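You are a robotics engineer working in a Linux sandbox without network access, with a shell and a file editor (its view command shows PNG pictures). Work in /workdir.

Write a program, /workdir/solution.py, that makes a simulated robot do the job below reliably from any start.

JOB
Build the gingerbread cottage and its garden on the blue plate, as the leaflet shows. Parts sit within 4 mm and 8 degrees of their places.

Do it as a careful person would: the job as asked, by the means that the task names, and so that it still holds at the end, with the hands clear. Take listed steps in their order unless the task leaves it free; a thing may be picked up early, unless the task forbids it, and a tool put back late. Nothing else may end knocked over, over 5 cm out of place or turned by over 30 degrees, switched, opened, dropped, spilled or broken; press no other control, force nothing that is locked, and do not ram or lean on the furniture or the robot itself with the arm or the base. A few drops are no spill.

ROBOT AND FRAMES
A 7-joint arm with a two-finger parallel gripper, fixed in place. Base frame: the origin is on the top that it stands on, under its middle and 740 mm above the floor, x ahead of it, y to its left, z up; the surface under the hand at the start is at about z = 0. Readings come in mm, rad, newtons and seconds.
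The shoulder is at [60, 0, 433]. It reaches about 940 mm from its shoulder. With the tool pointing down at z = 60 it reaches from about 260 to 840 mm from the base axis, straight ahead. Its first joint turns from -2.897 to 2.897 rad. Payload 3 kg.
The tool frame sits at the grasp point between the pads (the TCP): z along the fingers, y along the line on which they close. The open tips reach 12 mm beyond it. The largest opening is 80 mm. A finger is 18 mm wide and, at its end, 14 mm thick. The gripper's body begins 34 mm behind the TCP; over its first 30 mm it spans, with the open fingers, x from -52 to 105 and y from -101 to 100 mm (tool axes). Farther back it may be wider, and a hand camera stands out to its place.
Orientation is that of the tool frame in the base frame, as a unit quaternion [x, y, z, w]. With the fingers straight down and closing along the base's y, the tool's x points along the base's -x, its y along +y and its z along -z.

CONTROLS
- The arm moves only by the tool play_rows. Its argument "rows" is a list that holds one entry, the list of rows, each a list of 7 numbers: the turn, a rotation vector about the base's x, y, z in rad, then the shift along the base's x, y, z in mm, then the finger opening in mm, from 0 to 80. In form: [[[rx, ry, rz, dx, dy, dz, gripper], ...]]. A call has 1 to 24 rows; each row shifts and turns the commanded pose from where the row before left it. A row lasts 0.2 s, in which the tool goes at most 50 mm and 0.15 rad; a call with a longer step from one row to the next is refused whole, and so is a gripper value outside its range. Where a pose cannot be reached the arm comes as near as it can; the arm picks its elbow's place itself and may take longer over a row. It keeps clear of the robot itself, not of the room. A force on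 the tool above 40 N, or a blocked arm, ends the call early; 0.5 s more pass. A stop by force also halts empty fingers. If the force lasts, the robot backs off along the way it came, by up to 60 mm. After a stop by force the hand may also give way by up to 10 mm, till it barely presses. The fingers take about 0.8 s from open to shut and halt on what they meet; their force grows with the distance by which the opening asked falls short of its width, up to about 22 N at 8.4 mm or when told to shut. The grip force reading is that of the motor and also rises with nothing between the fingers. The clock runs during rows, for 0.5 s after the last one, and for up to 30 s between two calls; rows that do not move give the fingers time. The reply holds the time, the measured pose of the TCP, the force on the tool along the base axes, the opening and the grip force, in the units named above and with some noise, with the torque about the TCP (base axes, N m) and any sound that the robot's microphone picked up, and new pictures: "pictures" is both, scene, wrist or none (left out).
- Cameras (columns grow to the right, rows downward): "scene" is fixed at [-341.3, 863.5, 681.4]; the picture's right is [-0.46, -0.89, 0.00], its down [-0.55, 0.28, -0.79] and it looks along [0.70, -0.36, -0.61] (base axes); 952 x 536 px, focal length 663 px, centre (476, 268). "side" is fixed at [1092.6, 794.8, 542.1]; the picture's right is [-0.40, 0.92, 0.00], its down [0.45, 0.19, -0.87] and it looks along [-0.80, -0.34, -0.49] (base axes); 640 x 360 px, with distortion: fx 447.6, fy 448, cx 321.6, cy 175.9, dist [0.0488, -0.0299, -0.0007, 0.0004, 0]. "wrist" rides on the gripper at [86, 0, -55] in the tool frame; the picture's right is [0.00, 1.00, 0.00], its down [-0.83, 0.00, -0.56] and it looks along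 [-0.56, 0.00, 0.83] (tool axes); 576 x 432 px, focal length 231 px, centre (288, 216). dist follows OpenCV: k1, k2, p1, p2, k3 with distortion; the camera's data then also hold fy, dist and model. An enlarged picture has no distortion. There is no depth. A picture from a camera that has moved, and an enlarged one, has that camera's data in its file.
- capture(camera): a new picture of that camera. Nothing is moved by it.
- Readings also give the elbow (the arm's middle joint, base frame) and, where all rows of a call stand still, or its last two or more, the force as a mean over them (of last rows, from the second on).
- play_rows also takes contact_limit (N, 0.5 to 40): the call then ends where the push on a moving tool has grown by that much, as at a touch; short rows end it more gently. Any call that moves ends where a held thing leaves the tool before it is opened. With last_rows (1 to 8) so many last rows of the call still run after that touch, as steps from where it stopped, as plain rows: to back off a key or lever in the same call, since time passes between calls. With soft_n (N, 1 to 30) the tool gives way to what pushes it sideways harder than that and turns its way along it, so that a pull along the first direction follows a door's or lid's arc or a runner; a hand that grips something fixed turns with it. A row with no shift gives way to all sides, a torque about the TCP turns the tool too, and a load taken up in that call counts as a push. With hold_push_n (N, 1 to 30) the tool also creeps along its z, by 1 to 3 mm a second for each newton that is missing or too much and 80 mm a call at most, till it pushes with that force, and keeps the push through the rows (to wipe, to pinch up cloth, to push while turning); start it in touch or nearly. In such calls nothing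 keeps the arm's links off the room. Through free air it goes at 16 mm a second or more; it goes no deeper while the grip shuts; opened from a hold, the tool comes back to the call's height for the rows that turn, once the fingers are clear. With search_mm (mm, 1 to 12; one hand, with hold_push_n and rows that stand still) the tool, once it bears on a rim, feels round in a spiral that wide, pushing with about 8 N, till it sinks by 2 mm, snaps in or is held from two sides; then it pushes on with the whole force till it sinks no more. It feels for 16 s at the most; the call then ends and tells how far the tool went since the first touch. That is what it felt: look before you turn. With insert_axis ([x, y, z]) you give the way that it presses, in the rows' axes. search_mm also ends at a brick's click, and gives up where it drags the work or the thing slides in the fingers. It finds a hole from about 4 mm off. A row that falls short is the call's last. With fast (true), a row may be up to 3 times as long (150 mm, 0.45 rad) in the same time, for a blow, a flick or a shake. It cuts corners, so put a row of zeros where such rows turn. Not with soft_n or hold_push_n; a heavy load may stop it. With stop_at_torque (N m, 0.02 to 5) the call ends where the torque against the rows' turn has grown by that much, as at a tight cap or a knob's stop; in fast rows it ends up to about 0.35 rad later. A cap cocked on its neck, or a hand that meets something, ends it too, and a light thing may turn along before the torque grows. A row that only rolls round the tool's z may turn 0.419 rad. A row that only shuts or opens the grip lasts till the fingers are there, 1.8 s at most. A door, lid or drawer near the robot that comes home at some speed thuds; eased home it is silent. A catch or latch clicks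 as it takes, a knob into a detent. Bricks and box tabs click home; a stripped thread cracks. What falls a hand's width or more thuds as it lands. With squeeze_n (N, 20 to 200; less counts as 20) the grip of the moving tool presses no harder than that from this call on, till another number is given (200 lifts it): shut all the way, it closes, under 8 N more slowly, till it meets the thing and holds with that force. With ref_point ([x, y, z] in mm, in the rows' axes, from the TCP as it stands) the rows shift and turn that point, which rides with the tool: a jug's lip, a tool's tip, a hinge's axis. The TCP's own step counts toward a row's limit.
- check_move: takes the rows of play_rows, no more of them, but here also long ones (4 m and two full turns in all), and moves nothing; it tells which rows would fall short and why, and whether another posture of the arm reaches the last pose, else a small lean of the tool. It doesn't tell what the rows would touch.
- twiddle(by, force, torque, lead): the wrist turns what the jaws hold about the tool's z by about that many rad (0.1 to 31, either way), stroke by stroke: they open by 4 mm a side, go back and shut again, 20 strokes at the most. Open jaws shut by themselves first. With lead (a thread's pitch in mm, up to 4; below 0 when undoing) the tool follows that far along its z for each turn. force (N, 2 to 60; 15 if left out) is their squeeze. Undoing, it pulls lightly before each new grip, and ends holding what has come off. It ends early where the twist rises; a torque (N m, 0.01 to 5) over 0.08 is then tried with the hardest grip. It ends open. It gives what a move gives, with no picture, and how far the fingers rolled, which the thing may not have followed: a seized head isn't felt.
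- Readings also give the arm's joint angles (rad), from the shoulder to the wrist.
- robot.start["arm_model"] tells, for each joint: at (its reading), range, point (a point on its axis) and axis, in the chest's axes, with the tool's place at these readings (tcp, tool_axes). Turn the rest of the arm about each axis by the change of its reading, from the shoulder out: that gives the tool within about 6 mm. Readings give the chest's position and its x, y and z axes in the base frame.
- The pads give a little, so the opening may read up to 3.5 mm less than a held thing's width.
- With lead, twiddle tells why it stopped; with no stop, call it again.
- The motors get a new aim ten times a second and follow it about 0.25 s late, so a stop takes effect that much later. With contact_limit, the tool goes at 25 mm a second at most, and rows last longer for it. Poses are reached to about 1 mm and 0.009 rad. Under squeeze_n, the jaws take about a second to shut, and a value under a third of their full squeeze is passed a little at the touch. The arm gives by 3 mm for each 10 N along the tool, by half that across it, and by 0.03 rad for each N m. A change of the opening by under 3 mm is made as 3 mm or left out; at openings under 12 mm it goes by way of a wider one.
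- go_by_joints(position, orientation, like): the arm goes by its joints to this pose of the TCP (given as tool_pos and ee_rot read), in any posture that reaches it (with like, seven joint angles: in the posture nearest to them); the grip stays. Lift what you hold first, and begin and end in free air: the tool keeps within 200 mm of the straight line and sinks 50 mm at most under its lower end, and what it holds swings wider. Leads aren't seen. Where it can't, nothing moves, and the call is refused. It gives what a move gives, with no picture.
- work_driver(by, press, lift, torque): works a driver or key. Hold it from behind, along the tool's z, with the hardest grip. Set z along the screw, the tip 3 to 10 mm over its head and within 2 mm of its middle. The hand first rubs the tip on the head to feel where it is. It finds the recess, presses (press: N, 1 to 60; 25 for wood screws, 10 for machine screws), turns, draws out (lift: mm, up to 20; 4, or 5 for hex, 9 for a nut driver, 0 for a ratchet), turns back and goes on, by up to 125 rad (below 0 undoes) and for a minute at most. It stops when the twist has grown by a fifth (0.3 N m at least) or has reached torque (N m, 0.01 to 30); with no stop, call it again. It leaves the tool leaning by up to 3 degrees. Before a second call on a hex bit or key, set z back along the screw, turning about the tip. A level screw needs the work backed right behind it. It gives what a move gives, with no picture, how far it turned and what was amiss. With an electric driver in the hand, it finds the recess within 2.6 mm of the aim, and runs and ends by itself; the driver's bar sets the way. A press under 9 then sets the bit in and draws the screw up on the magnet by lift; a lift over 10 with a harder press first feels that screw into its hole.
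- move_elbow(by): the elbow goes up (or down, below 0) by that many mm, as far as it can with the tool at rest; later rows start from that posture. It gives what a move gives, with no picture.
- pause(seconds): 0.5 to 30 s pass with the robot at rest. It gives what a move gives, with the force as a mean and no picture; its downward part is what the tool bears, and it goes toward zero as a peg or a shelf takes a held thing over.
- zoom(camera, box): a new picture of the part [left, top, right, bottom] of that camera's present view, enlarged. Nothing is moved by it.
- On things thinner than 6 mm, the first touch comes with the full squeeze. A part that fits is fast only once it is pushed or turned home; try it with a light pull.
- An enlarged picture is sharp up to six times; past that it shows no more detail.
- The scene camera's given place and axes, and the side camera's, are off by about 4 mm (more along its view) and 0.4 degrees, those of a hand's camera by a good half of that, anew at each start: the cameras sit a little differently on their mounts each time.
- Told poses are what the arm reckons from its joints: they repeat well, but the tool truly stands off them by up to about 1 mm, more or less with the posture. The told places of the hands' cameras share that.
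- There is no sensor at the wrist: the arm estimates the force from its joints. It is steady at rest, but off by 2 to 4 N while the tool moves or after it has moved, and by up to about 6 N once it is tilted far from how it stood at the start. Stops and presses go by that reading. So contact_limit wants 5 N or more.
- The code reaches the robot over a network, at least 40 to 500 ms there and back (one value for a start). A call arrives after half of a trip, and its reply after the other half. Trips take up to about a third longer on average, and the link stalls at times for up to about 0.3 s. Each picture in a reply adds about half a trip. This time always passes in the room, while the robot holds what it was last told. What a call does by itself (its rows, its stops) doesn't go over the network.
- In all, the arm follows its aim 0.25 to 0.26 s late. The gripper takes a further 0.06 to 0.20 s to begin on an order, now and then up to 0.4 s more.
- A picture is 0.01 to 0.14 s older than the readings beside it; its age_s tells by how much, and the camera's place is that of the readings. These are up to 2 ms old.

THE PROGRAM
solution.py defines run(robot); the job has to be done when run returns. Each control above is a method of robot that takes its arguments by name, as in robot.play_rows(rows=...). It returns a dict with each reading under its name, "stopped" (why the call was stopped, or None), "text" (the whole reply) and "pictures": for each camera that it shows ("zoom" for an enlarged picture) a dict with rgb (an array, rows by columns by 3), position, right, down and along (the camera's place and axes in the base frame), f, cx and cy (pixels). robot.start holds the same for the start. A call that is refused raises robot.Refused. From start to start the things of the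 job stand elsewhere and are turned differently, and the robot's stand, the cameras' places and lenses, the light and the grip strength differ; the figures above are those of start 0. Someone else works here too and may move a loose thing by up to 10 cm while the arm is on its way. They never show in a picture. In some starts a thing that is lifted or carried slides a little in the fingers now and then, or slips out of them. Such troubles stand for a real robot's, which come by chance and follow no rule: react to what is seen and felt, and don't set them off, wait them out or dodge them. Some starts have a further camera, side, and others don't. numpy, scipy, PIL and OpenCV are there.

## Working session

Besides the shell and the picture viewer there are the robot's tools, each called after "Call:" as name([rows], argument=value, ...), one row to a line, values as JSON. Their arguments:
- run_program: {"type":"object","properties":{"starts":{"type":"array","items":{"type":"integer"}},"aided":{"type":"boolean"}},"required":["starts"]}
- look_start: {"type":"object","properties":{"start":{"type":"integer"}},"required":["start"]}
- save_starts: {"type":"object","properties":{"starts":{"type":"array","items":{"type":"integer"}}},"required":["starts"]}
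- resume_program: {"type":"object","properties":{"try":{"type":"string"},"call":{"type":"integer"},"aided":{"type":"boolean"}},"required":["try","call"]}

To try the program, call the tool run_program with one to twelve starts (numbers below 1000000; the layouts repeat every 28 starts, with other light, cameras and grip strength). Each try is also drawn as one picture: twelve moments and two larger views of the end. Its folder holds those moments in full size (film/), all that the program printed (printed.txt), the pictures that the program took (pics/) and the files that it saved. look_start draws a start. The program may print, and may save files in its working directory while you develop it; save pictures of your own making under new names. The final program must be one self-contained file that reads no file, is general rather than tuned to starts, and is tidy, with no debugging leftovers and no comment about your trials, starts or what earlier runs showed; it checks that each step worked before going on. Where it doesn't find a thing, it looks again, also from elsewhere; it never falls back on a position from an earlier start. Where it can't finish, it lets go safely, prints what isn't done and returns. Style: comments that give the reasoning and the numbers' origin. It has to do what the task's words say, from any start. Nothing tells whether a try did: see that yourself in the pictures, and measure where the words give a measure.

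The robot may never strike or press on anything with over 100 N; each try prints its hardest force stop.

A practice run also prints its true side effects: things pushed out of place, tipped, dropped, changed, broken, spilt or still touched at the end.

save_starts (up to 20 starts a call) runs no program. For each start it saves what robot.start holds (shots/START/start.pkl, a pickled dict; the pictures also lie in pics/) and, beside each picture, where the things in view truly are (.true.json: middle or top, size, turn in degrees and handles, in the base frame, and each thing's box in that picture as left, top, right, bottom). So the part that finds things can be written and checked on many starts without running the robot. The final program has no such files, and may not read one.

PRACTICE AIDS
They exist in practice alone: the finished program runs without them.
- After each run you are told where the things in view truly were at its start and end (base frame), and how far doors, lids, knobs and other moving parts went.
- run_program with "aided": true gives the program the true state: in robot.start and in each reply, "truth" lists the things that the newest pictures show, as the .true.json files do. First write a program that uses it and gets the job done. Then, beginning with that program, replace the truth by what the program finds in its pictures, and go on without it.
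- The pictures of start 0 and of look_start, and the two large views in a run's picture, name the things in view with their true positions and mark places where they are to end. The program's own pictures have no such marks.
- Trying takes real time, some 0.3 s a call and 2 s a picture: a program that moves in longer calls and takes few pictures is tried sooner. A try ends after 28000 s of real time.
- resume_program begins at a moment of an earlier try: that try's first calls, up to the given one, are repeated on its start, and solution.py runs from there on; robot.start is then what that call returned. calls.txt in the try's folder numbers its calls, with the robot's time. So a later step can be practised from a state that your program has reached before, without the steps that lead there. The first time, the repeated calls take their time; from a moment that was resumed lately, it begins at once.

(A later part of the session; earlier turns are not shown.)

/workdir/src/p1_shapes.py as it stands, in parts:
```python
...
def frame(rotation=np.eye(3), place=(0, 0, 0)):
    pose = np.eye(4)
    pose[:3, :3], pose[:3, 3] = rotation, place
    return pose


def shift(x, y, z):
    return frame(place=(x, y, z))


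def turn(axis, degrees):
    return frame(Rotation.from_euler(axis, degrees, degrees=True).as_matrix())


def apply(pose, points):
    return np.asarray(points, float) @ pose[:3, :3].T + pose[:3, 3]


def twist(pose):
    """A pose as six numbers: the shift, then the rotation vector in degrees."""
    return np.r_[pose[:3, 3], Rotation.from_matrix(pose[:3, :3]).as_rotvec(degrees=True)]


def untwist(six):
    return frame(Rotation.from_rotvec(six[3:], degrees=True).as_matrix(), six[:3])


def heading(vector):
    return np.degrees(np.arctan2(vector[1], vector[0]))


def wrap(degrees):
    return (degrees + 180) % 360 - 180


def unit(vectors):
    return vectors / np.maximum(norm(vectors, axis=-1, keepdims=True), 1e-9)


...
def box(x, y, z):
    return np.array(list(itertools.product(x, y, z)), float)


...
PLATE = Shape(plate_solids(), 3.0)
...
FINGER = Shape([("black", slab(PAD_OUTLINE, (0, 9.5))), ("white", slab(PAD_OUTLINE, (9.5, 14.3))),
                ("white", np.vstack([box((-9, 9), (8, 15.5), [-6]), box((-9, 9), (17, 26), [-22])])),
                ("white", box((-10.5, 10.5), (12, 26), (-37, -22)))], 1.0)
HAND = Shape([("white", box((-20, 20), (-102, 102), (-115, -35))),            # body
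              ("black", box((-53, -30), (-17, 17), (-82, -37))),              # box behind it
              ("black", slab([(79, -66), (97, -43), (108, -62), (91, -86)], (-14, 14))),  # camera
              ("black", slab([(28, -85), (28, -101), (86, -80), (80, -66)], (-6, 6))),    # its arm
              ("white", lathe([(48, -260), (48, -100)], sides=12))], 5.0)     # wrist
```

View /workdir/dev/a.png

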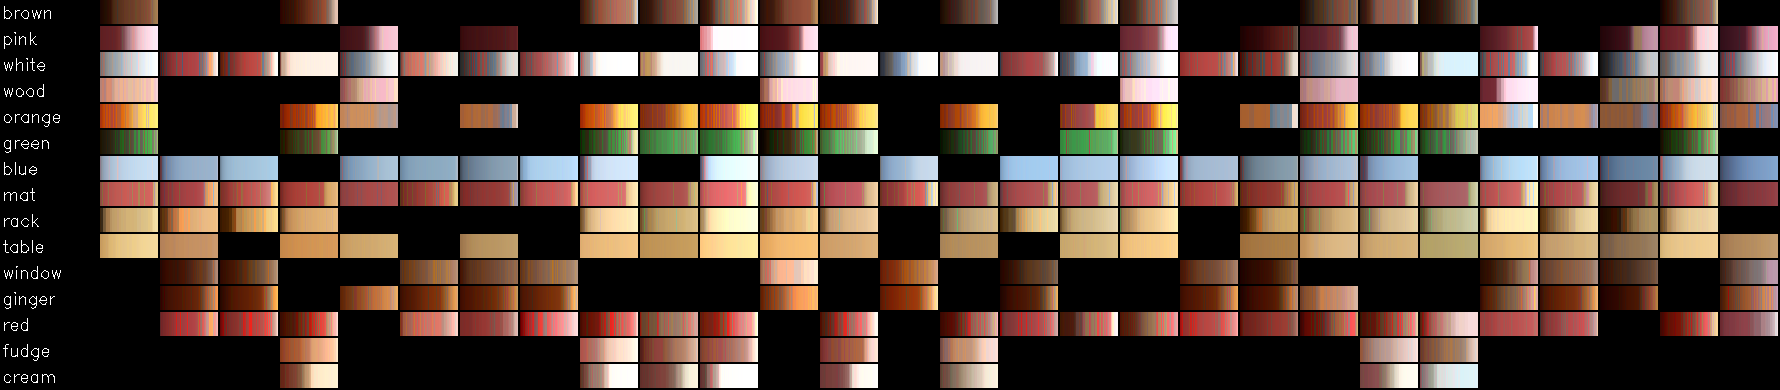

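```bash
cd /workdir/src; cat > p2_fit.py <<'E'


# ---------------------------------------------------------------------------------------------
# Measuring: uncertain poses are adjusted till the models' edges lie on the pictures' edges.

class Pose:
    """An uncertain pose: a guess and its spread along and about its own axes (0 = fixed)."""

    def __init__(self, guess, spread=(0,) * 6):
        self.value, self.guess = guess.copy(), guess.copy()
        self.spread = np.array(spread, float)


def product(chain):
    pose = np.eye(4)
    for link in chain:
        pose = pose @ link.value
    return pose


class Body:
    """A shape at the end of a chain of poses that begins at the robot's base."""

    def __init__(self, shape, *chain):
        self.shape, self.chain = shape, list(chain)

    @property
    def pose(self):
        return product(self.chain)

    def hides(self, points, eye, margin=-0.1):
        back = inv(self.pose)
        return self.shape.hides(apply(back, points), apply(back, eye), margin)


class View:
    """A picture, its camera's chain of poses, and the hand as it stood at that moment."""

    def __init__(self, picture, camera, tool, opening):
        self.rgb = cv2.GaussianBlur(picture["rgb"].astype(np.float32), (0, 0), 0.8)
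        self.f, self.centre = picture["f"], np.array([picture["cx"], picture["cy"]])
        self.size = np.array(self.rgb.shape[1::-1])
        self.camera, self.tool = camera, tool
        self.fingers = [Body(FINGER, tool, Pose(turn("z", a) @ shift(0, opening / 2, 0)))
                        for a in (0, 180)]
        self.hand = self.fingers + [Body(HAND, tool)] * (tool not in camera)

    @property
    def eye(self):
        return product(self.camera)[:3, 3]

    def project(self, points):
        local = apply(inv(product(self.camera)), points)
        depth = np.maximum(local[..., 2], 1)
        return local[..., :2] / depth[..., None] * self.f + self.centre, depth

    def shows(self, points, blockers):
        """Which points are in the picture and behind neither the hand nor a blocker."""
        pixels, depth = self.project(points)
        shown = (depth > 20) & (pixels > 4).all(1) & (pixels < self.size - 4).all(1)
        for body, margin in [(b, -0.1) for b in blockers] + [(b, 0.0) for b in self.hand]:
            shown[shown] = ~body.hides(points[shown], self.eye, margin)
        return shown

    def sample(self, pixels, image=None):
        """The image at an array of pixel places with two leading axes."""
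        pixels = (pixels - 0.5).astype(np.float32)
        return cv2.remap(self.rgb if image is None else image, pixels[..., 0], pixels[..., 1],
                         cv2.INTER_LINEAR, borderMode=cv2.BORDER_REPLICATE)


class Outline:
    """The edges of one body that one view shows, with the picture's contrast across them."""

    STEP = 0.5  # px between the contrast's samples

    def __init__(self, view, body, blockers):
        shape, pose = body.shape, body.pose
        to_eye = unit(apply(inv(pose), view.eye) - shape.edge)
        a, b = (shape.face_a * to_eye).sum(1), (shape.face_b * to_eye).sum(1)
        rim = a * b < 0
        # Faces that meet at under 45 degrees show no line, and faces seen edge-on a double one.
        crease = ((shape.face_a * shape.face_b).sum(1) < 0.7) & (np.minimum(a, b) > 0.15)
        chosen = np.flatnonzero(rim | crease)
        chosen = chosen[view.shows(apply(pose, shape.edge[chosen]), {body, *blockers})]
        self.view, self.body, self.chosen = view, body, chosen
        self.trust = np.where(rim[chosen], 1.0, 0.4)

    def look(self, reach):
        """Samples the contrast up to reach mm to either side of where the edges now fall."""
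        view, pose = self.view, self.body.pose
        self.points = apply(pose, self.body.shape.edge[self.chosen])
        pixels, depth = view.project(self.points)
        ahead = self.points + 0.1 * self.body.shape.tangent[self.chosen] @ pose[:3, :3].T
        along = unit(view.project(ahead)[0] - pixels)
        across = along[:, ::-1] * (-1, 1)
        self.scale = view.f / np.median(depth)
        self.reach = max(reach * self.scale, 2.0)
        count = int(self.reach / self.STEP) + 2
        offsets = np.arange(-count - 2, count + 3) * self.STEP
        line = pixels[:, None] + offsets[:, None] * across[:, None]
        strip = sum(view.sample(line + k * along[:, None]) for k in (-2, 0, 2)) / 3
        # Dividing by the brightness's root lets edges in the shade count like lit ones.
        self.contrast = (norm(strip[:, 4:] - strip[:, :-4], axis=2)
                         / np.sqrt(strip[:, 2:-2].max(2) / 128 + 0.15))
        self.offsets = offsets[2:-2]
        sideways = (across * (pixels - view.centre)).sum(1) / view.f
        self.gradient = (np.c_[across, -sideways] * (view.f / depth)[:, None]
                         @ product(view.camera)[:3, :3].T)

    def slopes(self, link):
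        """How many px each edge point moves across its edge for each of the link's six axes."""
        total = np.zeros((len(self.points), 6))
        for chain, sign in ((self.body.chain, 1), (self.view.camera, -1)):
            if link in chain:
                pose = product(chain[:chain.index(link) + 1])
                gradient = self.gradient @ pose[:3, :3]
                lever = np.cross(apply(inv(pose), self.points), gradient) * np.pi / 180
                total += sign * np.c_[gradient, lever]
        return total

    def peaks(self):
        """The offset in px of the likeliest edge near each point, and its contrast."""
        left, middle, right = self.contrast[:, :-2], self.contrast[:, 1:-1], self.contrast[:, 2:]
        offsets = self.offsets[1:-1]
        merit = (np.minimum(middle, 50) * (middle >= left) * (middle > right)
                 * np.exp(-(offsets / self.reach) ** 2))
        best = (np.arange(len(merit)), merit.argmax(1))
        bend = np.minimum(left[best] - 2 * middle[best] + right[best], -1e-6)
        fine = np.clip((left[best] - right[best]) / (2 * bend), -1, 1) * self.STEP
        return offsets[best[1]] + fine, middle[best] * (merit[best] > 0)


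def outlines(sights, blockers):
    found = [Outline(view, body, blockers) for view, body in sights]
    return [outline for outline in found if len(outline.chosen) >= 5]


def hunt(sights, link, reach, blockers=()):
    """Moves one link to where most edges match, out of many trials within twice its spread."""
    lines = outlines(sights, blockers)
    if not lines:
        return
    random = np.random.default_rng(0)
    for line in lines:
        line.look(reach)
    slopes = [line.slopes(link) for line in lines]
    seeds = np.zeros((1, 6))
    for size in (2.0, 0.5, 0.15):
        trials = np.vstack([seeds, seeds[random.integers(len(seeds), size=2500)]
                            + random.uniform(-size, size, (2500, 6)) * link.spread])
        score = np.zeros(len(trials))
        for line, slope in zip(lines, slopes):
            some = slice(None, None, len(slope) // 250 + 1)
            merit = (line.contrast / (line.contrast + 20))[some].astype(np.float32)
            blur = max(1.0, size * reach * line.scale / line.STEP / 30)
            merit = cv2.GaussianBlur(merit, (2 * int(3 * blur) + 1, 1), blur)
            merit = (merit - merit.mean(1, keepdims=True)) * line.trust[some, None]
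            column = np.rint((trials @ slope[some].T - line.offsets[0]) / line.STEP).astype(int)
            column = np.clip(column, 0, len(line.offsets) - 1)
            score += merit[np.arange(len(merit)), column].sum(1) * some.step
        seeds = trials[np.argsort(-score)[:12]]
    link.value = link.value @ untwist(seeds[0])


def adjust(sights, links, reaches=(2.5, 2, 1.5, 1.2, 1, 1), blockers=()):
    """Least squares over the links, with edges sought within each reach (mm) in turn.

    Sights are (view, body) pairs. Returns the share of the edges that were found in place,
    and leaves each link's remaining uncertainty in its attribute doubt.
    """
    spread = np.concatenate([link.spread for link in links])
    free = spread > 0
    lines, stiffness = [], np.diag(spread[free] ** -2)
    for number, reach in enumerate(reaches):
        if number % 3 == 0:
            lines = outlines(sights, blockers)
        drift = np.concatenate([twist(inv(link.guess) @ link.value) for link in links])
        stiffness = np.diag(spread[free] ** -2)
        pull = -stiffness @ drift[free]
        for line in lines:
            line.look(reach)
            offset, contrast = line.peaks()
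            # An edge is good to 0.3 mm and 0.5 px; its errors run alike over some four points.
            weight = (line.trust * np.clip((contrast - 6) / 20, 0, 1)
                      / (1 + (offset / (0.4 * line.reach)) ** 2) ** 2
                      / (4 * (0.25 + (0.3 * line.scale) ** 2)))
            slopes = np.hstack([line.slopes(link) for link in links])[:, free]
            stiffness += slopes.T @ (slopes * weight[:, None])
            pull += slopes.T @ (weight * offset)
        step = np.zeros(len(spread))
        step[free] = np.linalg.solve(stiffness, pull)
        for link, six in zip(links, step.reshape(-1, 6)):
            link.value = link.value @ untwist(six)
    doubt = np.zeros(len(spread))
    doubt[free] = np.sqrt(np.diag(inv(stiffness)))
    for link, six in zip(links, doubt.reshape(-1, 6)):
        link.doubt = six
    return support(lines)


def support(lines):
    """The share of the edge points that have a clear edge within 0.7 mm or 1.2 px."""
    found = total = 0.0
    for line in lines:
        line.look(1.5)
        offset, contrast = line.peaks()
        found += line.trust[(np.abs(offset) < max(0.7 * line.scale, 1.2)) & (contrast > 9)].sum()
        total += line.trust.sum()
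    return found / total if total > 10 else 0.0
E
cat > p3_arm.py <<'E'


# ---------------------------------------------------------------------------------------------
# The arm and its cameras.

DOWN = frame(np.diag([-1.0, 1.0, -1.0]))  # fingers down, closing along the base's y
# The wrist camera in the tool frame as built; how it sits today is calibrated at the start.
MOUNT = frame(turn("y", -34.19)[:3, :3] @ turn("z", 90)[:3, :3], (85.7, 0, -55.4))
# The last joint lets the hand's yaw run from -119 to 209 degrees past the bearing of the tool
# from the base; the elbow's swing takes up to about 20 of that at each end.
YAW_RANGE = (-98, 188)


def lean_and_yaw(pose):
    """Splits the tool's orientation into a lean off the vertical and a yaw past its bearing."""
    axis = np.cross((0, 0, -1), pose[:3, 2])
    lean = unit(axis) * np.arccos(np.clip(-pose[2, 2], -1, 1))
    upright = Rotation.from_rotvec(-lean).apply(pose[:3, 1])
    return lean, wrap(heading(upright) - 90 - heading(pose[:3, 3]) - 45) + 45


def between(start, end, count):
    """Poses along a straight line, turning the way that the last joint allows."""
    (lean_a, yaw_a), (lean_b, yaw_b) = lean_and_yaw(start), lean_and_yaw(end)
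    yaw_a += heading(start[:3, 3])
    yaw_b += heading(start[:3, 3]) + wrap(heading(end[:3, 3]) - heading(start[:3, 3]))
    if norm(twist(inv(start) @ end)[3:]) < 45:
        yaw_b = yaw_a + wrap(yaw_b - yaw_a)
    poses = []
    for part in np.linspace(0, 1, count + 1)[1:]:
        lean = frame(Rotation.from_rotvec(lean_a + (lean_b - lean_a) * part).as_matrix())
        pose = lean @ turn("z", yaw_a + (yaw_b - yaw_a) * part) @ DOWN
        pose[:3, 3] = start[:3, 3] + (end[:3, 3] - start[:3, 3]) * part
        poses.append(pose)
    return poses


def row(start, end, opening):
    spin = Rotation.from_matrix(end[:3, :3] @ start[:3, :3].T).as_rotvec()
    return [float(v) for v in (*spin, *(end[:3, 3] - start[:3, 3]), opening)]


def camera_pose(picture):
    axes = np.array([picture["right"], picture["down"], picture["along"]]).T
    return frame(Rotation.from_matrix(axes).as_matrix(), picture["position"])


class Arm:
    def __init__(self, robot):
        self.robot, self.reply = robot, robot.start
        self.opening = 80.0
        self.lenses = robot.start["pictures"]
        # Spreads are the task's figures for how far the cameras sit off their told places.
        self.mount = Pose(MOUNT, (2, 2, 3, 0.3, 0.3, 0.3))
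        self.scene = Pose(camera_pose(self.lenses["scene"]), (4, 4, 8, 0.4, 0.4, 0.4))
        # The wrist camera's told place has a constant offset in the base frame.
        told = camera_pose(self.lenses["wrist"]) @ inv(MOUNT)
        self.told_offset = told[:3, 3] - self.pose[:3, 3]

    @property
    def pose(self):
        return frame(Rotation.from_quat(self.reply["ee_rot"]).as_matrix(), self.reply["tool_pos"])

    @property
    def width(self):
        return self.reply["width"]

    @property
    def force(self):
        return np.array(self.reply["wrist_force"])

    def rows(self, waypoints, speed):
        """Rows through the waypoints at up to speed mm a row, easing in and out of long legs."""
        rows, start = [], self.pose
        for end in waypoints:
            fine = [start] + between(start, end, 12)
            angle = sum(norm(row(a, b, 0)[:3]) for a, b in zip(fine, fine[1:]))
            count = int(max(norm(end[:3, 3] - start[:3, 3]) / speed, angle / 0.13)) + 1
            poses = between(start, end, count)
            if count > 1:
                poses = (between(start, poses[0], 3)[:1] + poses[:-1]
                         + between(poses[-2], end, 3)[1:])
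            rows += [row(a, b, self.opening) for a, b in zip([start] + poses, poses)]
            start = end
        return rows

    def play(self, rows, **options):
        self.reply = self.robot.play_rows(rows=[rows], **options)
        return self.reply["stopped"]

    def move(self, *waypoints, speed=45, **options):
        """Returns why the move was stopped, or None."""
        for number, end in enumerate(waypoints):
            rows = self.rows(waypoints[number:], speed)
            if len(rows) <= 24:
                return self.play(rows, **options)
            rows = self.rows([end], speed)
            for first in range(0, len(rows), 24):
                if self.play(rows[first:first + 24], **options):
                    return self.reply["stopped"]
        return None

    def look(self, camera, points=None, margin=8):
        """A view that is enlarged on the points as far as they allow, or the whole picture."""
        lens, tool = self.lenses[camera], Pose(self.pose)
        chain = [tool, self.mount] if camera == "wrist" else [self.scene]
        size = np.array(lens["rgb"].shape[1::-1])
        if points is None:
            picture = self.robot.capture(camera=camera)["pictures"][camera]
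        else:
            pixels, depth = View(lens, chain, tool, self.width).project(points)
            pad = margin * lens["f"] / np.median(depth)
            low, high = np.clip([pixels.min(0) - pad, pixels.max(0) + pad], 0, size)
            half = size / 2 * np.clip(((high - low) / size).max(), 1 / 6, 1)
            middle = np.clip((low + high) / 2, half, size - half)
            corners = [int(v) for v in np.rint(np.r_[middle - half, middle + half])]
            picture = self.robot.zoom(camera=camera, box=corners)["pictures"]["zoom"]
        if camera == "wrist":
            # The camera's data are finer and fresher than the last reading of the tool's pose.
            tool = Pose(shift(*-self.told_offset) @ camera_pose(picture) @ inv(MOUNT))
            chain = [tool, self.mount]
        return View(picture, chain, tool, self.width)


def viewpoint(target, yaw, height, slant=0.3, lean=0):
    """The tool pose that has the camera this high over target, set back by slant times that."""
    pose = turn("z", yaw) @ DOWN @ turn("y", lean)
    camera = target + height * (np.array([0, 0, 1]) + slant * apply(turn("z", yaw), (-1, 0, 0)))
    pose[:3, 3] = camera - pose[:3, :3] @ MOUNT[:3, 3]
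    return pose
E
cd ../dev; cat > prog3.py <<'E'

import pickle,time
def run(robot):
    t0=time.time()
    arm=Arm(robot); log=[]
    pl=[t for t in robot.start['truth'] if t['name']=='cottage plate'][0]
    P=shift(*pl['centre'][:2],16)@turn('z',pl['yaw']); az=heading(P[:3,3])
    def go(*w):
        s=arm.move(*w); print(s,twist(inv(w[-1])@arm.pose).round(2),arm.reply['joint angles'],round(lean_and_yaw(arm.pose)[1]))
    def shot(tag,cam,pts,m=8):
        v=arm.look(cam,pts,m); log.append(dict(tag=tag,cam=cam,rgb=v.rgb.round().astype(np.uint8),f=v.f,c=v.centre,tool=v.tool.value,pose=arm.pose,width=arm.width,q=arm.reply['joint angles']))
    up=arm.pose; up[2,3]=380
    first=viewpoint(P[:3,3],az+20,400,0.3)
    go(up,first)
    C=apply(P,PLATE.corners)
    shot('high','wrist',None); shot('scene','scene',None); shot('scplate','scene',C)
    for yaw,h,sl,lean in[(-60,230,0.5,0),(-60,200,-0.1,25),(30,200,0.1,0),(120,230,0.5,0),(120,230,0.9,-20),(170,230,0.2,0)]:
        go(viewpoint(P[:3,3],az+yaw,h,sl,lean))
        shot('cal','wrist',C,0)
    for g in(80,30):
        arm.opening=g; arm.play([[0]*6+[g]]*3)
        if g==80:
            for s in(-1,1): shot('fing','wrist',apply(arm.pose,box((-9,9),(s*40,s*55),(-8,12))),6)
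        else: shot('fing','wrist',apply(arm.pose,box((-9,9),(-30,30),(-8,12))),6)
    arm.opening=80
    yp=heading(P[:3,0])
    for x,yaw in[(-280,yp-90),(-280,yp-180),(0,yp-180),(280,yp-180),(280,yp-90)]:
        t=apply(P,(x,-20,0)); go(viewpoint(t,yaw,330,0.3))
        shot('survey','wrist',apply(P,box((x-160,x+160),(-180,130),(0,))),0)
    for x in(-280,280): shot('scsurvey','scene',apply(P,box((x-160,x+160),(-180,130),(0,100))),0)
    pickle.dump(dict(log=log,scene=arm.scene.value,truth=robot.start['truth'],off=arm.told_offset),open('log.pkl','wb'))
    print('real',time.time()-t0)
E
cat ../src/p1_shapes.py ../src/p2_fit.py ../src/p3_arm.py prog3.py > ../solution.py; python3 -c "
import sys; sys.path.insert(0,'..')
from solution import *
print(MOUNT.round(3))
T=viewpoint(np.array([300,400,16.]),30,200,0.3,25); print(T.round(2),lean_and_yaw(T)); print(between(T,T,1)[0].round(2))
from tools import *
p=pickle.load(open('sc14.pkl','rb'))[0]; P=shift(318,456,0)@turn('z',180.45)
def ray(u,v): return p['along']+p['right']*(u-p['cx'])/p['f']+p['down']*(v-p['cy'])/p['f']
B=[p['position']+ray(*q)*(5-p['position'][2])/ray(*q)[2] for q in[(395,347),(713,183)]]; print(apply(inv(P),B))
d=unit(B[1]-B[0]); r=ray(250,72); print(apply(inv(P),p['position']+r*((B[0]-p['position'])@d)/(r@d)))
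"
```

```text
[[  0.     -0.827  -0.562  85.7  ]
 [  1.      0.      0.      0.   ]
 [  0.     -0.562   0.827 -55.4  ]
 [  0.      0.      0.      1.   ]]
[[-7.8000e-01 -5.0000e-01 -3.7000e-01  2.9503e+02]
 [-4.5000e-01  8.7000e-01 -2.1000e-01  3.9713e+02]
 [ 4.2000e-01  0.0000e+00 -9.1000e-01  1.2957e+02]
 [ 0.0000e+00  0.0000e+00  0.0000e+00  1.0000e+00]] (array([-0.21816616,  0.37787487,  0.        ]), np.float64(-23.39135092803764))
[[-7.8000e-01 -5.0000e-01 -3.7000e-01  2.9503e+02]
 [-4.5000e-01  8.7000e-01 -2.1000e-01  3.9713e+02]
 [ 4.2000e-01  0.0000e+00 -9.1000e-01  1.2957e+02]
 [ 0.0000e+00  0.0000e+00  0.0000e+00  1.0000e+00]]
[[-218.79046765  653.86816393    5.        ]
 [ -85.99903293  656.00606503    5.        ]]
[-219.23703312  681.60568155  108.01465381]
```

Call:
run_program(starts=[0,1,3,6,8,9,10,12,20,22,25,26], aided=true)

```text
start 0: the program ran to its end; ended at 43 s after 33 calls; force stops 0; side effects: none; picture: runs/008_start0/film.png
truly, at the start (base frame, mm): cottage plate middle [317.0, 453.0, 28.0], turned -180.0 degrees; gingerbread gable middle [552.0, 409.0, 67.0], turned -180.0 degrees; gingerbread gable middle [552.0, 359.0, 67.0], turned -180.0 degrees; gingerbread wall middle [552.0, 509.0, 46.0], turned -180.0 degrees; gingerbread wall middle [552.0, 459.0, 46.0], turned -180.0 degrees; gingerbread roof panel middle [82.0, 408.0, 42.0], turned -180.0 degrees; gingerbread roof panel middle [82.0, 358.0, 42.0], turned -180.0 degrees; wafer ridge middle [317.0, 613.0, 23.0], turned -90.0 degrees; orange gumdrop middle [147.0, 588.0, 17.0], turned -180.0 degrees; orange gumdrop middle [92.0, 588.0, 17.0], turned -180.0 degrees; orange gumdrop middle [37.0, 588.0, 17.0], turned -180.0 degrees; biscuit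 door middle [82.0, 508.0, 39.0], turned -180.0 degrees; biscuit tree middle [116.0, 458.0, 53.0], turned -180.0 degrees; biscuit tree middle [48.0, 458.0, 53.0], turned -180.0 degrees; fudge chimney middle [-43.0, 368.0, 71.0], turned -180.0 degrees; peppermint post middle [657.0, 589.0, 28.0], turned -180.0 degrees
truly, at the end (base frame, mm): cottage plate middle [317.0, 453.0, 28.0], turned -180.0 degrees; gingerbread gable middle [552.0, 409.0, 67.0], turned -180.0 degrees; gingerbread gable middle [552.0, 359.0, 67.0], turned -180.0 degrees; gingerbread wall middle [552.0, 509.0, 46.0], turned -180.0 degrees; gingerbread wall middle [552.0, 459.0, 46.0], turned -180.0 degrees; gingerbread roof panel middle [82.0, 408.0, 42.0], turned -180.0 degrees; gingerbread roof panel middle [82.0, 358.0, 42.0], turned -180.0 degrees; wafer ridge middle [317.0, 613.0, 23.0], turned -90.0 degrees; orange gumdrop middle [147.0, 588.0, 17.0], turned -180.0 degrees; orange gumdrop middle [92.0, 588.0, 17.0], turned -180.0 degrees; orange gumdrop middle [37.0, 588.0, 17.0], turned -180.0 degrees; biscuit door middle [82.0, 508.0, 39.0], turned -180.0 degrees; biscuit tree middle [116.0, 458.0, 53.0], turned -180.0 degrees; biscuit tree middle [48.0, 458.0, 53.0], turned -180.0 degrees; fudge chimney middle [-43.0, 368.0, 71.0], turned -180.0 degrees; peppermint post middle [657.0, 589.0, 28.0], turned -180.0 degrees
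None [-0.66 -0.41  0.3   0.09  0.07 -0.03] [1.131, -0.086, -0.094, 2.365, -0.014, 0.864, -0.262] 21
None [ 0.13 -0.96  0.2  -0.23  0.01 -0.05] [1.283, 0.326, -0.162, 2.367, 0.122, 0.452, 1.105] -63
None [ 0.31  0.25 -0.66  0.16 -0.16 -0.02] [0.841, 0.653, 0.012, 1.943, 0.449, 0.869, 0.588] -54
None [-0.27  0.93  0.4  -0.08  0.08 -0.04] [0.993, 0.543, 0.105, 2.089, -0.112, 0.517, -0.305] 27
None [1.06 0.46 0.1  0.12 0.11 0.06] [0.525, 0.417, 0.449, 2.267, -0.361, 0.52, -1.796] 123
None [ 0.06  0.26  0.14  0.29 -0.18  0.09] [0.262, 0.559, 0.588, 1.958, -0.03, 0.925, -2.222] 129
None [-0.6  -0.86  0.8  -0.26  0.02 -0.01] [0.38, 0.351, 0.637, 2.435, -0.483, 0.469, -2.501] 169
None [ 0.3  -0.7  -0.4  -0.32  0.16 -0.16] [0.571, 0.641, 0.169, 1.513, -0.119, 1.004, -0.801] 53
None [ 0.1  -0.9  -0.1   0.34  0.11 -0.11] [0.827, 0.628, -0.115, 1.527, 0.077, 0.993, 0.689] -39
None [ 0.4  -0.1   0.1  -0.11 -0.46  0.34] [1.093, 0.15, 0.003, 2.278, -0.009, 0.709, 1.108] -58
None [-0.8  -0.3  -0.4   0.11  0.   -0.11] [1.34, 0.005, 0.304, 2.47, -0.002, 0.668, 1.646] -87
None [-0.2   0.    0.3  -0.41  0.24  0.  ] [1.304, -0.03, 0.318, 2.513, 0.026, 0.661, 0.028] 5
real 48.448357582092285

start 1: the program ran to its end; ended at 46 s after 33 calls; force stops 0; side effects: none; picture: runs/008_start1/film.png
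truly, at the start (base frame, mm): cottage plate middle [277.0, 450.0, 28.0], turned -179.0 degrees; gingerbread gable middle [512.0, 409.0, 67.0], turned -179.0 degrees; gingerbread gable middle [513.0, 359.0, 67.0], turned -179.0 degrees; gingerbread wall middle [510.0, 509.0, 46.0], turned -179.0 degrees; gingerbread wall middle [511.0, 459.0, 46.0], turned -179.0 degrees; gingerbread roof panel middle [42.0, 400.0, 42.0], turned -179.0 degrees; gingerbread roof panel middle [43.0, 350.0, 42.0], turned -179.0 degrees; wafer ridge middle [273.0, 610.0, 23.0], turned -89.0 degrees; orange gumdrop middle [104.0, 581.0, 17.0], turned -179.0 degrees; orange gumdrop middle [49.0, 580.0, 17.0], turned -179.0 degrees; orange gumdrop middle [-6.0, 579.0, 17.0], turned -179.0 degrees; biscuit door middle [41.0, 500.0, 39.0], turned -179.0 degrees; biscuit tree middle [76.0, 451.0, 53.0], turned -179.0 degrees; biscuit tree middle [8.0, 449.0, 53.0], turned -179.0 degrees; fudge chimney middle [-82.0, 358.0, 71.0], turned -179.0 degrees; peppermint post middle [614.0, 591.0, 28.0], turned -179.0 degrees
truly, at the end (base frame, mm): cottage plate middle [277.0, 450.0, 28.0], turned -179.0 degrees; gingerbread gable middle [512.0, 409.0, 67.0], turned -179.0 degrees; gingerbread gable middle [513.0, 359.0, 67.0], turned -179.0 degrees; gingerbread wall middle [510.0, 509.0, 46.0], turned -179.0 degrees; gingerbread wall middle [511.0, 459.0, 46.0], turned -179.0 degrees; gingerbread roof panel middle [42.0, 400.0, 42.0], turned -179.0 degrees; gingerbread roof panel middle [43.0, 350.0, 42.0], turned -179.0 degrees; wafer ridge middle [273.0, 610.0, 23.0], turned -89.0 degrees; orange gumdrop middle [104.0, 581.0, 17.0], turned -179.0 degrees; orange gumdrop middle [49.0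, 580.0, 17.0], turned -179.0 degrees; orange gumdrop middle [-6.0, 579.0, 17.0], turned -179.0 degrees; biscuit door middle [41.0, 500.0, 39.0], turned -179.0 degrees; biscuit tree middle [76.0, 451.0, 53.0], turned -179.0 degrees; biscuit tree middle [8.0, 449.0, 53.0], turned -179.0 degrees; fudge chimney middle [-82.0, 358.0, 71.0], turned -179.0 degrees; peppermint post middle [614.0, 591.0, 28.0], turned -179.0 degrees
None [ 0.    0.5   0.3   0.03  0.32 -0.01] [0.923, -0.148, 0.18, 2.433, 0.033, 0.859, -0.288] 21
None [-0.4  -0.31  0.2   0.11 -0.46  0.1 ] [1.059, 0.284, 0.106, 2.436, -0.096, 0.424, 1.279] -63
None [ 0.16  0.99  0.26 -0.26  0.08 -0.38] [0.637, 0.63, 0.276, 2.042, 0.264, 0.777, 0.691] -53
None [ 1.46 -0.69 -0.5   0.08  0.24  0.01] [0.789, 0.531, 0.353, 2.159, -0.37, 0.51, -0.119] 27
None [ 0.89 -0.65 -0.3   0.23 -0.12  0.33] [0.304, 0.45, 0.71, 2.323, -0.574, 0.541, -1.639] 122
None [-0.21  0.38 -0.08 -0.32 -0.17 -0.16] [0.037, 0.637, 0.878, 2.035, -0.258, 0.925, -2.072] 129
None [ 0.1  -0.   -0.5   0.05 -0.1   0.08] [0.112, 0.422, 0.934, 2.478, -0.723, 0.518, -2.328] 169
None [-0.73  0.73  1.9  -0.16  0.16 -0.21] [0.372, 0.593, 0.447, 1.662, -0.3, 0.96, -0.665] 51
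None [0.01 0.25 0.   0.   0.   0.08] [0.62, 0.546, 0.183, 1.676, -0.119, 0.932, 0.833] -40
None [ 0.45  0.34 -0.1   0.   -0.11  0.08] [0.815, 0.108, 0.347, 2.342, -0.061, 0.698, 1.192] -60
None [-0.31  0.32  0.    0.34  0.12  0.2 ] [1.082, -0.002, 0.651, 2.477, 0.003, 0.67, 1.717] -91
None [-0.38 -0.28  0.1  -0.33  0.16  0.03] [1.087, -0.049, 0.625, 2.525, 0.056, 0.658, 0.079] 1
real 50.110851764678955

start 3: the program ran to its end; ended at 52 s after 33 calls; force stops 0; side effects: none; picture: runs/008_start3/film.png
truly, at the start (base frame, mm): cottage plate middle [349.0, 449.0, 28.0], turned 180.0 degrees; gingerbread gable middle [583.0, 403.0, 67.0], turned 180.0 degrees; gingerbread gable middle [583.0, 353.0, 67.0], turned 180.0 degrees; gingerbread wall middle [584.0, 503.0, 46.0], turned 180.0 degrees; gingerbread wall middle [584.0, 453.0, 46.0], turned 180.0 degrees; gingerbread roof panel middle [113.0, 405.0, 42.0], turned 180.0 degrees; gingerbread roof panel middle [113.0, 355.0, 42.0], turned 180.0 degrees; wafer ridge middle [349.0, 609.0, 23.0], turned -90.0 degrees; orange gumdrop middle [179.0, 585.0, 17.0], turned 180.0 degrees; orange gumdrop middle [124.0, 585.0, 17.0], turned 180.0 degrees; orange gumdrop middle [69.0, 585.0, 17.0], turned 180.0 degrees; biscuit door middle [114.0, 505.0, 39.0], turned 180.0 degrees; biscuit tree middle [148.0, 455.0, 53.0], turned 180.0 degrees; biscuit tree middle [80.0, 455.0, 53.0], turned 180.0 degrees; fudge chimney middle [-12.0, 366.0, 71.0], turned 180.0 degrees; peppermint post middle [689.0, 582.0, 28.0], turned 180.0 degrees
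truly, at the end (base frame, mm): cottage plate middle [349.0, 449.0, 28.0], turned 180.0 degrees; gingerbread gable middle [583.0, 403.0, 67.0], turned 180.0 degrees; gingerbread gable middle [583.0, 353.0, 67.0], turned 180.0 degrees; gingerbread wall middle [584.0, 503.0, 46.0], turned 180.0 degrees; gingerbread wall middle [584.0, 453.0, 46.0], turned 180.0 degrees; gingerbread roof panel middle [113.0, 405.0, 42.0], turned 180.0 degrees; gingerbread roof panel middle [113.0, 355.0, 42.0], turned 180.0 degrees; wafer ridge middle [349.0, 609.0, 23.0], turned -90.0 degrees; orange gumdrop middle [179.0, 585.0, 17.0], turned 180.0 degrees; orange gumdrop middle [124.0, 585.0, 17.0], turned 180.0 degrees; orange gumdrop middle [69.0, 585.0, 17.0], turned 180.0 degrees; biscuit door middle [114.0, 505.0, 39.0], turned 180.0 degrees; biscuit tree middle [148.0, 455.0, 53.0], turned 180.0 degrees; biscuit tree middle [80.0, 455.0, 53.0], turned 180.0 degrees; fudge chimney middle [-12.0, 366.0, 71.0], turned 180.0 degrees; peppermint post middle [689.0, 582.0, 28.0], turned 180.0 degrees
None [-0.33 -0.54 -0.8  -0.23  0.12 -0.04] [0.848, -0.051, 0.131, 2.32, 0.012, 0.873, -0.286] 21
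None [ 0.73 -0.41  0.2   0.11 -0.12  0.4 ] [1.04, 0.349, 0.009, 2.321, -0.014, 0.473, 1.204] -63
None [-0.02 -0.21 -0.59  0.11  0.13 -0.55] [0.628, 0.689, 0.176, 1.895, 0.307, 0.862, 0.674] -53
None [-0.02 -0.02  0.5  -0.01 -0.16  0.01] [0.761, 0.59, 0.276, 2.033, -0.291, 0.553, -0.192] 27
None [-0.38 -0.36  0.3   0.22 -0.13  0.29] [0.302, 0.499, 0.62, 2.206, -0.525, 0.581, -1.686] 122
None [-0.95  0.03  0.08 -0.11  0.27 -0.16] [0.058, 0.675, 0.775, 1.899, -0.225, 0.965, -2.094] 129
None [-0.42  0.52  0.2  -0.17 -0.19  0.2 ] [0.122, 0.463, 0.829, 2.368, -0.677, 0.559, -2.379] 169
None [-0.7  -0.3   0.4   0.16  0.49 -0.  ] [0.417, 0.744, 0.353, 1.379, -0.278, 1.072, -0.752] 54
None [-0.9   0.1  -0.1  -0.23 -0.34 -0.23] [0.63, 0.7, 0.093, 1.408, -0.07, 1.031, 0.733] -37
None [ 1.    0.1  -0.2   0.11 -0.34 -0.11] [0.829, 0.185, 0.213, 2.231, -0.065, 0.73, 1.086] -54
None [-0.1  -0.2  -0.2   0.11  0.23  0.34] [1.084, -0.01, 0.496, 2.487, 0.014, 0.665, 1.574] -84
None [-0.9  -0.1  -0.3  -0.08  0.24 -0.16] [1.079, -0.045, 0.475, 2.525, 0.037, 0.66, -0.051] 9
real 52.62545037269592

start 6: the program ran to its end; ended at 45 s after 33 calls; force stops 0; side effects: none; picture: runs/008_start6/film.png
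truly, at the start (base frame, mm): cottage plate middle [422.0, 347.0, 28.0], turned -179.0 degrees; gingerbread gable middle [657.0, 304.0, 67.0], turned -179.0 degrees; gingerbread gable middle [658.0, 254.0, 67.0], turned -179.0 degrees; gingerbread wall middle [656.0, 404.0, 46.0], turned -179.0 degrees; gingerbread wall middle [657.0, 354.0, 46.0], turned -179.0 degrees; gingerbread roof panel middle [187.0, 299.0, 42.0], turned -179.0 degrees; gingerbread roof panel middle [188.0, 249.0, 42.0], turned -179.0 degrees; wafer ridge middle [420.0, 507.0, 23.0], turned -89.0 degrees; orange gumdrop middle [250.0, 480.0, 17.0], turned -179.0 degrees; orange gumdrop middle [195.0, 479.0, 17.0], turned -179.0 degrees; orange gumdrop middle [140.0, 479.0, 17.0], turned -179.0 degrees; biscuit door middle [186.0, 399.0, 39.0], turned -179.0 degrees; biscuit tree middle [221.0, 350.0, 53.0], turned -179.0 degrees; biscuit tree middle [153.0, 349.0, 53.0], turned -179.0 degrees; fudge chimney middle [63.0, 258.0, 71.0], turned -179.0 degrees; peppermint post middle [760.0, 485.0, 28.0], turned -179.0 degrees
truly, at the end (base frame, mm): cottage plate middle [422.0, 347.0, 28.0], turned -179.0 degrees; gingerbread gable middle [657.0, 304.0, 67.0], turned -179.0 degrees; gingerbread gable middle [658.0, 254.0, 67.0], turned -179.0 degrees; gingerbread wall middle [656.0, 404.0, 46.0], turned -179.0 degrees; gingerbread wall middle [657.0, 354.0, 46.0], turned -179.0 degrees; gingerbread roof panel middle [187.0, 299.0, 42.0], turned -179.0 degrees; gingerbread roof panel middle [188.0, 249.0, 42.0], turned -179.0 degrees; wafer ridge middle [420.0, 507.0, 23.0], turned -89.0 degrees; orange gumdrop middle [250.0, 480.0, 17.0], turned -179.0 degrees; orange gumdrop middle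 [195.0, 479.0, 17.0], turned -179.0 degrees; orange gumdrop middle [140.0, 479.0, 17.0], turned -179.0 degrees; biscuit door middle [186.0, 399.0, 39.0], turned -179.0 degrees; biscuit tree middle [221.0, 350.0, 53.0], turned -179.0 degrees; biscuit tree middle [153.0, 349.0, 53.0], turned -179.0 degrees; fudge chimney middle [63.0, 258.0, 71.0], turned -179.0 degrees; peppermint post middle [760.0, 485.0, 28.0], turned -179.0 degrees
None [ 0.15  0.32 -0.6   0.24  0.27  0.2 ] [0.515, -0.145, 0.23, 2.426, 0.037, 0.862, -0.316] 21
None [ 0.36  0.19  0.4  -0.29 -0.3  -0.29] [0.625, 0.29, 0.176, 2.435, -0.131, 0.419, 1.269] -62
None [-0.66 -1.39 -0.01  0.11  0.33  0.12] [0.237, 0.648, 0.319, 2.021, 0.201, 0.798, 0.721] -54
None [-0.83  0.61  0.1   0.01 -0.41 -0.05] [0.389, 0.546, 0.4, 2.152, -0.419, 0.51, -0.11] 27
None [ 0.36 -0.66  0.2   0.08  0.45  0.05] [-0.08, 0.469, 0.74, 2.311, -0.63, 0.557, -1.627] 123
None [-0.35  0.3  -0.46 -0.25 -0.58 -0.15] [-0.333, 0.674, 0.904, 2.005, -0.298, 0.956, -2.066] 129
None [-0.08  0.29  1.1   0.19  0.17  0.13] [-0.276, 0.449, 0.956, 2.471, -0.775, 0.527, -2.323] 169
None [ 0.56  1.25 -0.1  -0.49  0.32  0.11] [0.168, 0.791, 0.483, 1.339, -0.377, 1.112, -0.89] 64
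None [-1.21  1.03  0.    0.12 -0.11  0.08] [0.379, 0.726, 0.211, 1.377, -0.162, 1.056, 0.602] -27
None [ 0.16 -0.46 -0.2   0.   -0.23 -0.03] [0.429, 0.091, 0.38, 2.367, -0.056, 0.689, 0.833] -41
None [ 0.4  -0.17 -0.8  -0.11 -0.12 -0.03] [0.789, -0.361, 0.656, 2.796, 0.354, 0.667, 1.114] -69
None [-0.77 -0.89  0.6  -0.    0.16 -0.46] [1.023, -0.337, 0.351, 2.827, 0.188, 0.644, -0.391] 24
real 46.64790606498718

start 8: the program ran to its end; ended at 49 s after 33 calls; force stops 0; side effects: none; picture: runs/008_start8/film.png
truly, at the start (base frame, mm): cottage plate middle [256.0, 452.0, 28.0], turned -179.0 degrees; gingerbread gable middle [491.0, 410.0, 67.0], turned -179.0 degrees; gingerbread gable middle [492.0, 360.0, 67.0], turned -179.0 degrees; gingerbread wall middle [490.0, 510.0, 46.0], turned -179.0 degrees; gingerbread wall middle [491.0, 460.0, 46.0], turned -179.0 degrees; gingerbread roof panel middle [22.0, 405.0, 42.0], turned -179.0 degrees; gingerbread roof panel middle [22.0, 355.0, 42.0], turned -179.0 degrees; wafer ridge middle [254.0, 612.0, 23.0], turned -89.0 degrees; orange gumdrop middle [84.0, 585.0, 17.0], turned -179.0 degrees; orange gumdrop middle [29.0, 585.0, 17.0], turned -179.0 degrees; orange gumdrop middle [-26.0, 584.0, 17.0], turned -179.0 degrees; biscuit door middle [20.0, 505.0, 39.0], turned -179.0 degrees; biscuit tree middle [55.0, 455.0, 53.0], turned -179.0 degrees; biscuit tree middle [-13.0, 454.0, 53.0], turned -179.0 degrees; fudge chimney middle [-103.0, 363.0, 71.0], turned -179.0 degrees; peppermint post middle [594.0, 591.0, 28.0], turned -179.0 degrees
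truly, at the end (base frame, mm): cottage plate middle [256.0, 452.0, 28.0], turned -179.0 degrees; gingerbread gable middle [491.0, 410.0, 67.0], turned -179.0 degrees; gingerbread gable middle [492.0, 360.0, 67.0], turned -179.0 degrees; gingerbread wall middle [490.0, 510.0, 46.0], turned -179.0 degrees; gingerbread wall middle [491.0, 460.0, 46.0], turned -179.0 degrees; gingerbread roof panel middle [22.0, 405.0, 42.0], turned -179.0 degrees; gingerbread roof panel middle [22.0, 355.0, 42.0], turned -179.0 degrees; wafer ridge middle [254.0, 612.0, 23.0], turned -89.0 degrees; orange gumdrop middle [84.0, 585.0, 17.0], turned -179.0 degrees; orange gumdrop middle [29.0, 585.0, 17.0], turned -179.0 degrees; orange gumdrop middle [-26.0, 584.0, 17.0], turned -179.0 degrees; biscuit door middle [20.0, 505.0, 39.0], turned -179.0 degrees; biscuit tree middle [55.0, 455.0, 53.0], turned -179.0 degrees; biscuit tree middle [-13.0, 454.0, 53.0], turned -179.0 degrees; fudge chimney middle [-103.0, 363.0, 71.0], turned -179.0 degrees; peppermint post middle [594.0, 591.0, 28.0], turned -179.0 degrees
None [-0.83  0.06  0.1  -0.24  0.1  -0.19] [1.054, -0.166, 0.087, 2.454, 0.024, 0.857, -0.283] 22
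None [ 0.6   0.25 -0.2   0.34 -0.11  0.13] [1.169, 0.269, 0.045, 2.456, -0.037, 0.422, 1.241] -63
None [ 0.5  -0.01 -0.46 -0.24 -0.04  0.07] [0.742, 0.604, 0.208, 2.068, 0.33, 0.775, 0.653] -54
None [ 0.21 -1.04  1.    0.16  0.32 -0.17] [0.899, 0.51, 0.286, 2.183, -0.311, 0.489, -0.157] 27
None [ 0.31 -0.56 -0.3   0.12 -0.23  0.13] [0.424, 0.401, 0.632, 2.354, -0.485, 0.508, -1.698] 123
None [-0.53  0.48  0.36  0.04 -0.28 -0.23] [0.134, 0.569, 0.803, 2.07, -0.162, 0.894, -2.138] 129
None [ 0.31  0.35 -0.3   0.06  0.41  0.06] [0.239, 0.353, 0.852, 2.517, -0.628, 0.459, -2.388] 169
None [-0.03  0.94 -0.1  -0.41  0.08  0.03] [0.438, 0.532, 0.382, 1.733, -0.232, 0.927, -0.674] 50
None [ 0.01 -0.15 -0.7  -0.11 -0.23 -0.03] [0.688, 0.499, 0.127, 1.745, -0.08, 0.899, 0.833] -41
None [ 0.17 -1.06 -0.1   0.11  0.12 -0.03] [0.901, 0.089, 0.3, 2.365, -0.04, 0.695, 1.211] -62
None [ 0.49  0.43  0.    0.12 -0.11  0.08] [1.169, 0.017, 0.609, 2.459, -0.017, 0.672, 1.775] -94
None [-0.59 -0.08  0.4  -0.24 -0.25  0.03] [1.147, -0.033, 0.609, 2.513, 0.035, 0.653, 0.138] -2
real 51.19842529296875

start 9: the program ran to its end; ended at 49 s after 33 calls; force stops 0; side effects: none; picture: runs/008_start9/film.png
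truly, at the start (base frame, mm): cottage plate middle [295.0, 454.0, 28.0], turned -180.0 degrees; gingerbread gable middle [530.0, 410.0, 67.0], turned -180.0 degrees; gingerbread gable middle [530.0, 360.0, 67.0], turned -180.0 degrees; gingerbread wall middle [530.0, 510.0, 46.0], turned -180.0 degrees; gingerbread wall middle [530.0, 460.0, 46.0], turned -180.0 degrees; gingerbread roof panel middle [60.0, 409.0, 42.0], turned -180.0 degrees; gingerbread roof panel middle [60.0, 359.0, 42.0], turned -180.0 degrees; wafer ridge middle [294.0, 614.0, 23.0], turned -90.0 degrees; orange gumdrop middle [124.0, 589.0, 17.0], turned -180.0 degrees; orange gumdrop middle [69.0, 589.0, 17.0], turned -180.0 degrees; orange gumdrop middle [14.0, 589.0, 17.0], turned -180.0 degrees; biscuit door middle [60.0, 509.0, 39.0], turned -180.0 degrees; biscuit tree middle [94.0, 459.0, 53.0], turned -180.0 degrees; biscuit tree middle [26.0, 459.0, 53.0], turned -180.0 degrees; fudge chimney middle [-65.0, 368.0, 71.0], turned -180.0 degrees; peppermint post middle [634.0, 590.0, 28.0], turned -180.0 degrees
truly, at the end (base frame, mm): cottage plate middle [295.0, 454.0, 28.0], turned -180.0 degrees; gingerbread gable middle [530.0, 410.0, 67.0], turned -180.0 degrees; gingerbread gable middle [530.0, 360.0, 67.0], turned -180.0 degrees; gingerbread wall middle [530.0, 510.0, 46.0], turned -180.0 degrees; gingerbread wall middle [530.0, 460.0, 46.0], turned -180.0 degrees; gingerbread roof panel middle [60.0, 409.0, 42.0], turned -180.0 degrees; gingerbread roof panel middle [60.0, 359.0, 42.0], turned -180.0 degrees; wafer ridge middle [294.0, 614.0, 23.0], turned -90.0 degrees; orange gumdrop middle [124.0, 589.0, 17.0], turned -180.0 degrees; orange gumdrop middle [69.0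, 589.0, 17.0], turned -180.0 degrees; orange gumdrop middle [14.0, 589.0, 17.0], turned -180.0 degrees; biscuit door middle [60.0, 509.0, 39.0], turned -180.0 degrees; biscuit tree middle [94.0, 459.0, 53.0], turned -180.0 degrees; biscuit tree middle [26.0, 459.0, 53.0], turned -180.0 degrees; fudge chimney middle [-65.0, 368.0, 71.0], turned -180.0 degrees; peppermint post middle [634.0, 590.0, 28.0], turned -180.0 degrees
None [ 0.04 -0.65  0.   -0.23  0.11 -0.26] [0.904, -0.115, 0.168, 2.396, 0.03, 0.86, -0.297] 22
None [ 0.18  0.65  1.1   0.34 -0.12  0.19] [1.061, 0.311, 0.079, 2.391, -0.066, 0.445, 1.253] -63
None [ 0.01 -0.2   0.08 -0.35 -0.03 -0.16] [0.644, 0.648, 0.246, 1.998, 0.278, 0.801, 0.689] -54
None [-0.49 -0.02 -0.6   0.16 -0.    0.31] [0.792, 0.552, 0.33, 2.115, -0.349, 0.525, -0.133] 27
None [ 0.63 -0.17 -0.2   0.12  0.11 -0.27] [0.314, 0.466, 0.682, 2.283, -0.567, 0.557, -1.655] 123
None [-0.46  0.26 -0.2   0.18 -0.06  0.1 ] [0.051, 0.649, 0.848, 1.993, -0.248, 0.932, -2.075] 129
None [-0.18 -0.82  0.4  -0.35  0.22  0.06] [0.155, 0.426, 0.876, 2.443, -0.705, 0.524, -2.34] 169
None [-0.2  -0.3  -0.2   0.   -0.16 -0.08] [0.396, 0.62, 0.405, 1.602, -0.278, 0.976, -0.682] 51
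None [-0.8   0.5  -0.2  -0.    0.23 -0.23] [0.639, 0.585, 0.141, 1.604, -0.091, 0.962, 0.806] -40
None [ 0.    0.1  -0.8   0.23 -0.23  0.23] [0.846, 0.134, 0.288, 2.3, -0.066, 0.714, 1.185] -60
None [ 0.2  -0.3   0.1  -0.23 -0.11  0.  ] [1.114, 0.016, 0.581, 2.461, -0.017, 0.665, 1.707] -90
None [-0.1   0.3   0.4   0.08  0.08  0.08] [1.089, -0.026, 0.581, 2.506, 0.023, 0.661, 0.086] 2
real 49.087480783462524

start 10: the program ran to its end; ended at 45 s after 33 calls; force stops 0; side effects: none; picture: runs/008_start10/film.png
truly, at the start (base frame, mm): cottage plate middle [300.0, 457.0, 28.0], turned -179.0 degrees; gingerbread gable middle [536.0, 416.0, 67.0], turned -179.0 degrees; gingerbread gable middle [536.0, 366.0, 67.0], turned -179.0 degrees; gingerbread wall middle [534.0, 516.0, 46.0], turned -179.0 degrees; gingerbread wall middle [535.0, 466.0, 46.0], turned -179.0 degrees; gingerbread roof panel middle [66.0, 408.0, 42.0], turned -179.0 degrees; gingerbread roof panel middle [67.0, 358.0, 42.0], turned -179.0 degrees; wafer ridge middle [298.0, 617.0, 23.0], turned -89.0 degrees; orange gumdrop middle [128.0, 589.0, 17.0], turned -179.0 degrees; orange gumdrop middle [73.0, 589.0, 17.0], turned -179.0 degrees; orange gumdrop middle [18.0, 588.0, 17.0], turned -179.0 degrees; biscuit door middle [64.0, 508.0, 39.0], turned -179.0 degrees; biscuit tree middle [99.0, 459.0, 53.0], turned -179.0 degrees; biscuit tree middle [31.0, 458.0, 53.0], turned -179.0 degrees; fudge chimney middle [-59.0, 367.0, 71.0], turned -179.0 degrees; peppermint post middle [638.0, 597.0, 28.0], turned -179.0 degrees
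truly, at the end (base frame, mm): cottage plate middle [300.0, 457.0, 28.0], turned -179.0 degrees; gingerbread gable middle [536.0, 416.0, 67.0], turned -179.0 degrees; gingerbread gable middle [536.0, 366.0, 67.0], turned -179.0 degrees; gingerbread wall middle [534.0, 516.0, 46.0], turned -179.0 degrees; gingerbread wall middle [535.0, 466.0, 46.0], turned -179.0 degrees; gingerbread roof panel middle [66.0, 408.0, 42.0], turned -179.0 degrees; gingerbread roof panel middle [67.0, 358.0, 42.0], turned -179.0 degrees; wafer ridge middle [298.0, 617.0, 23.0], turned -89.0 degrees; orange gumdrop middle [128.0, 589.0, 17.0], turned -179.0 degrees; orange gumdrop middle [73.0, 589.0, 17.0], turned -179.0 degrees; orange gumdrop middle [18.0, 588.0, 17.0], turned -179.0 degrees; biscuit door middle [64.0, 508.0, 39.0], turned -179.0 degrees; biscuit tree middle [99.0, 459.0, 53.0], turned -179.0 degrees; biscuit tree middle [31.0, 458.0, 53.0], turned -179.0 degrees; fudge chimney middle [-59.0, 367.0, 71.0], turned -179.0 degrees; peppermint post middle [638.0, 597.0, 28.0], turned -179.0 degrees
None [ 0.12 -0.01 -0.2  -0.02 -0.16 -0.05] [1.138, -0.103, -0.068, 2.384, -0.01, 0.859, -0.264] 21
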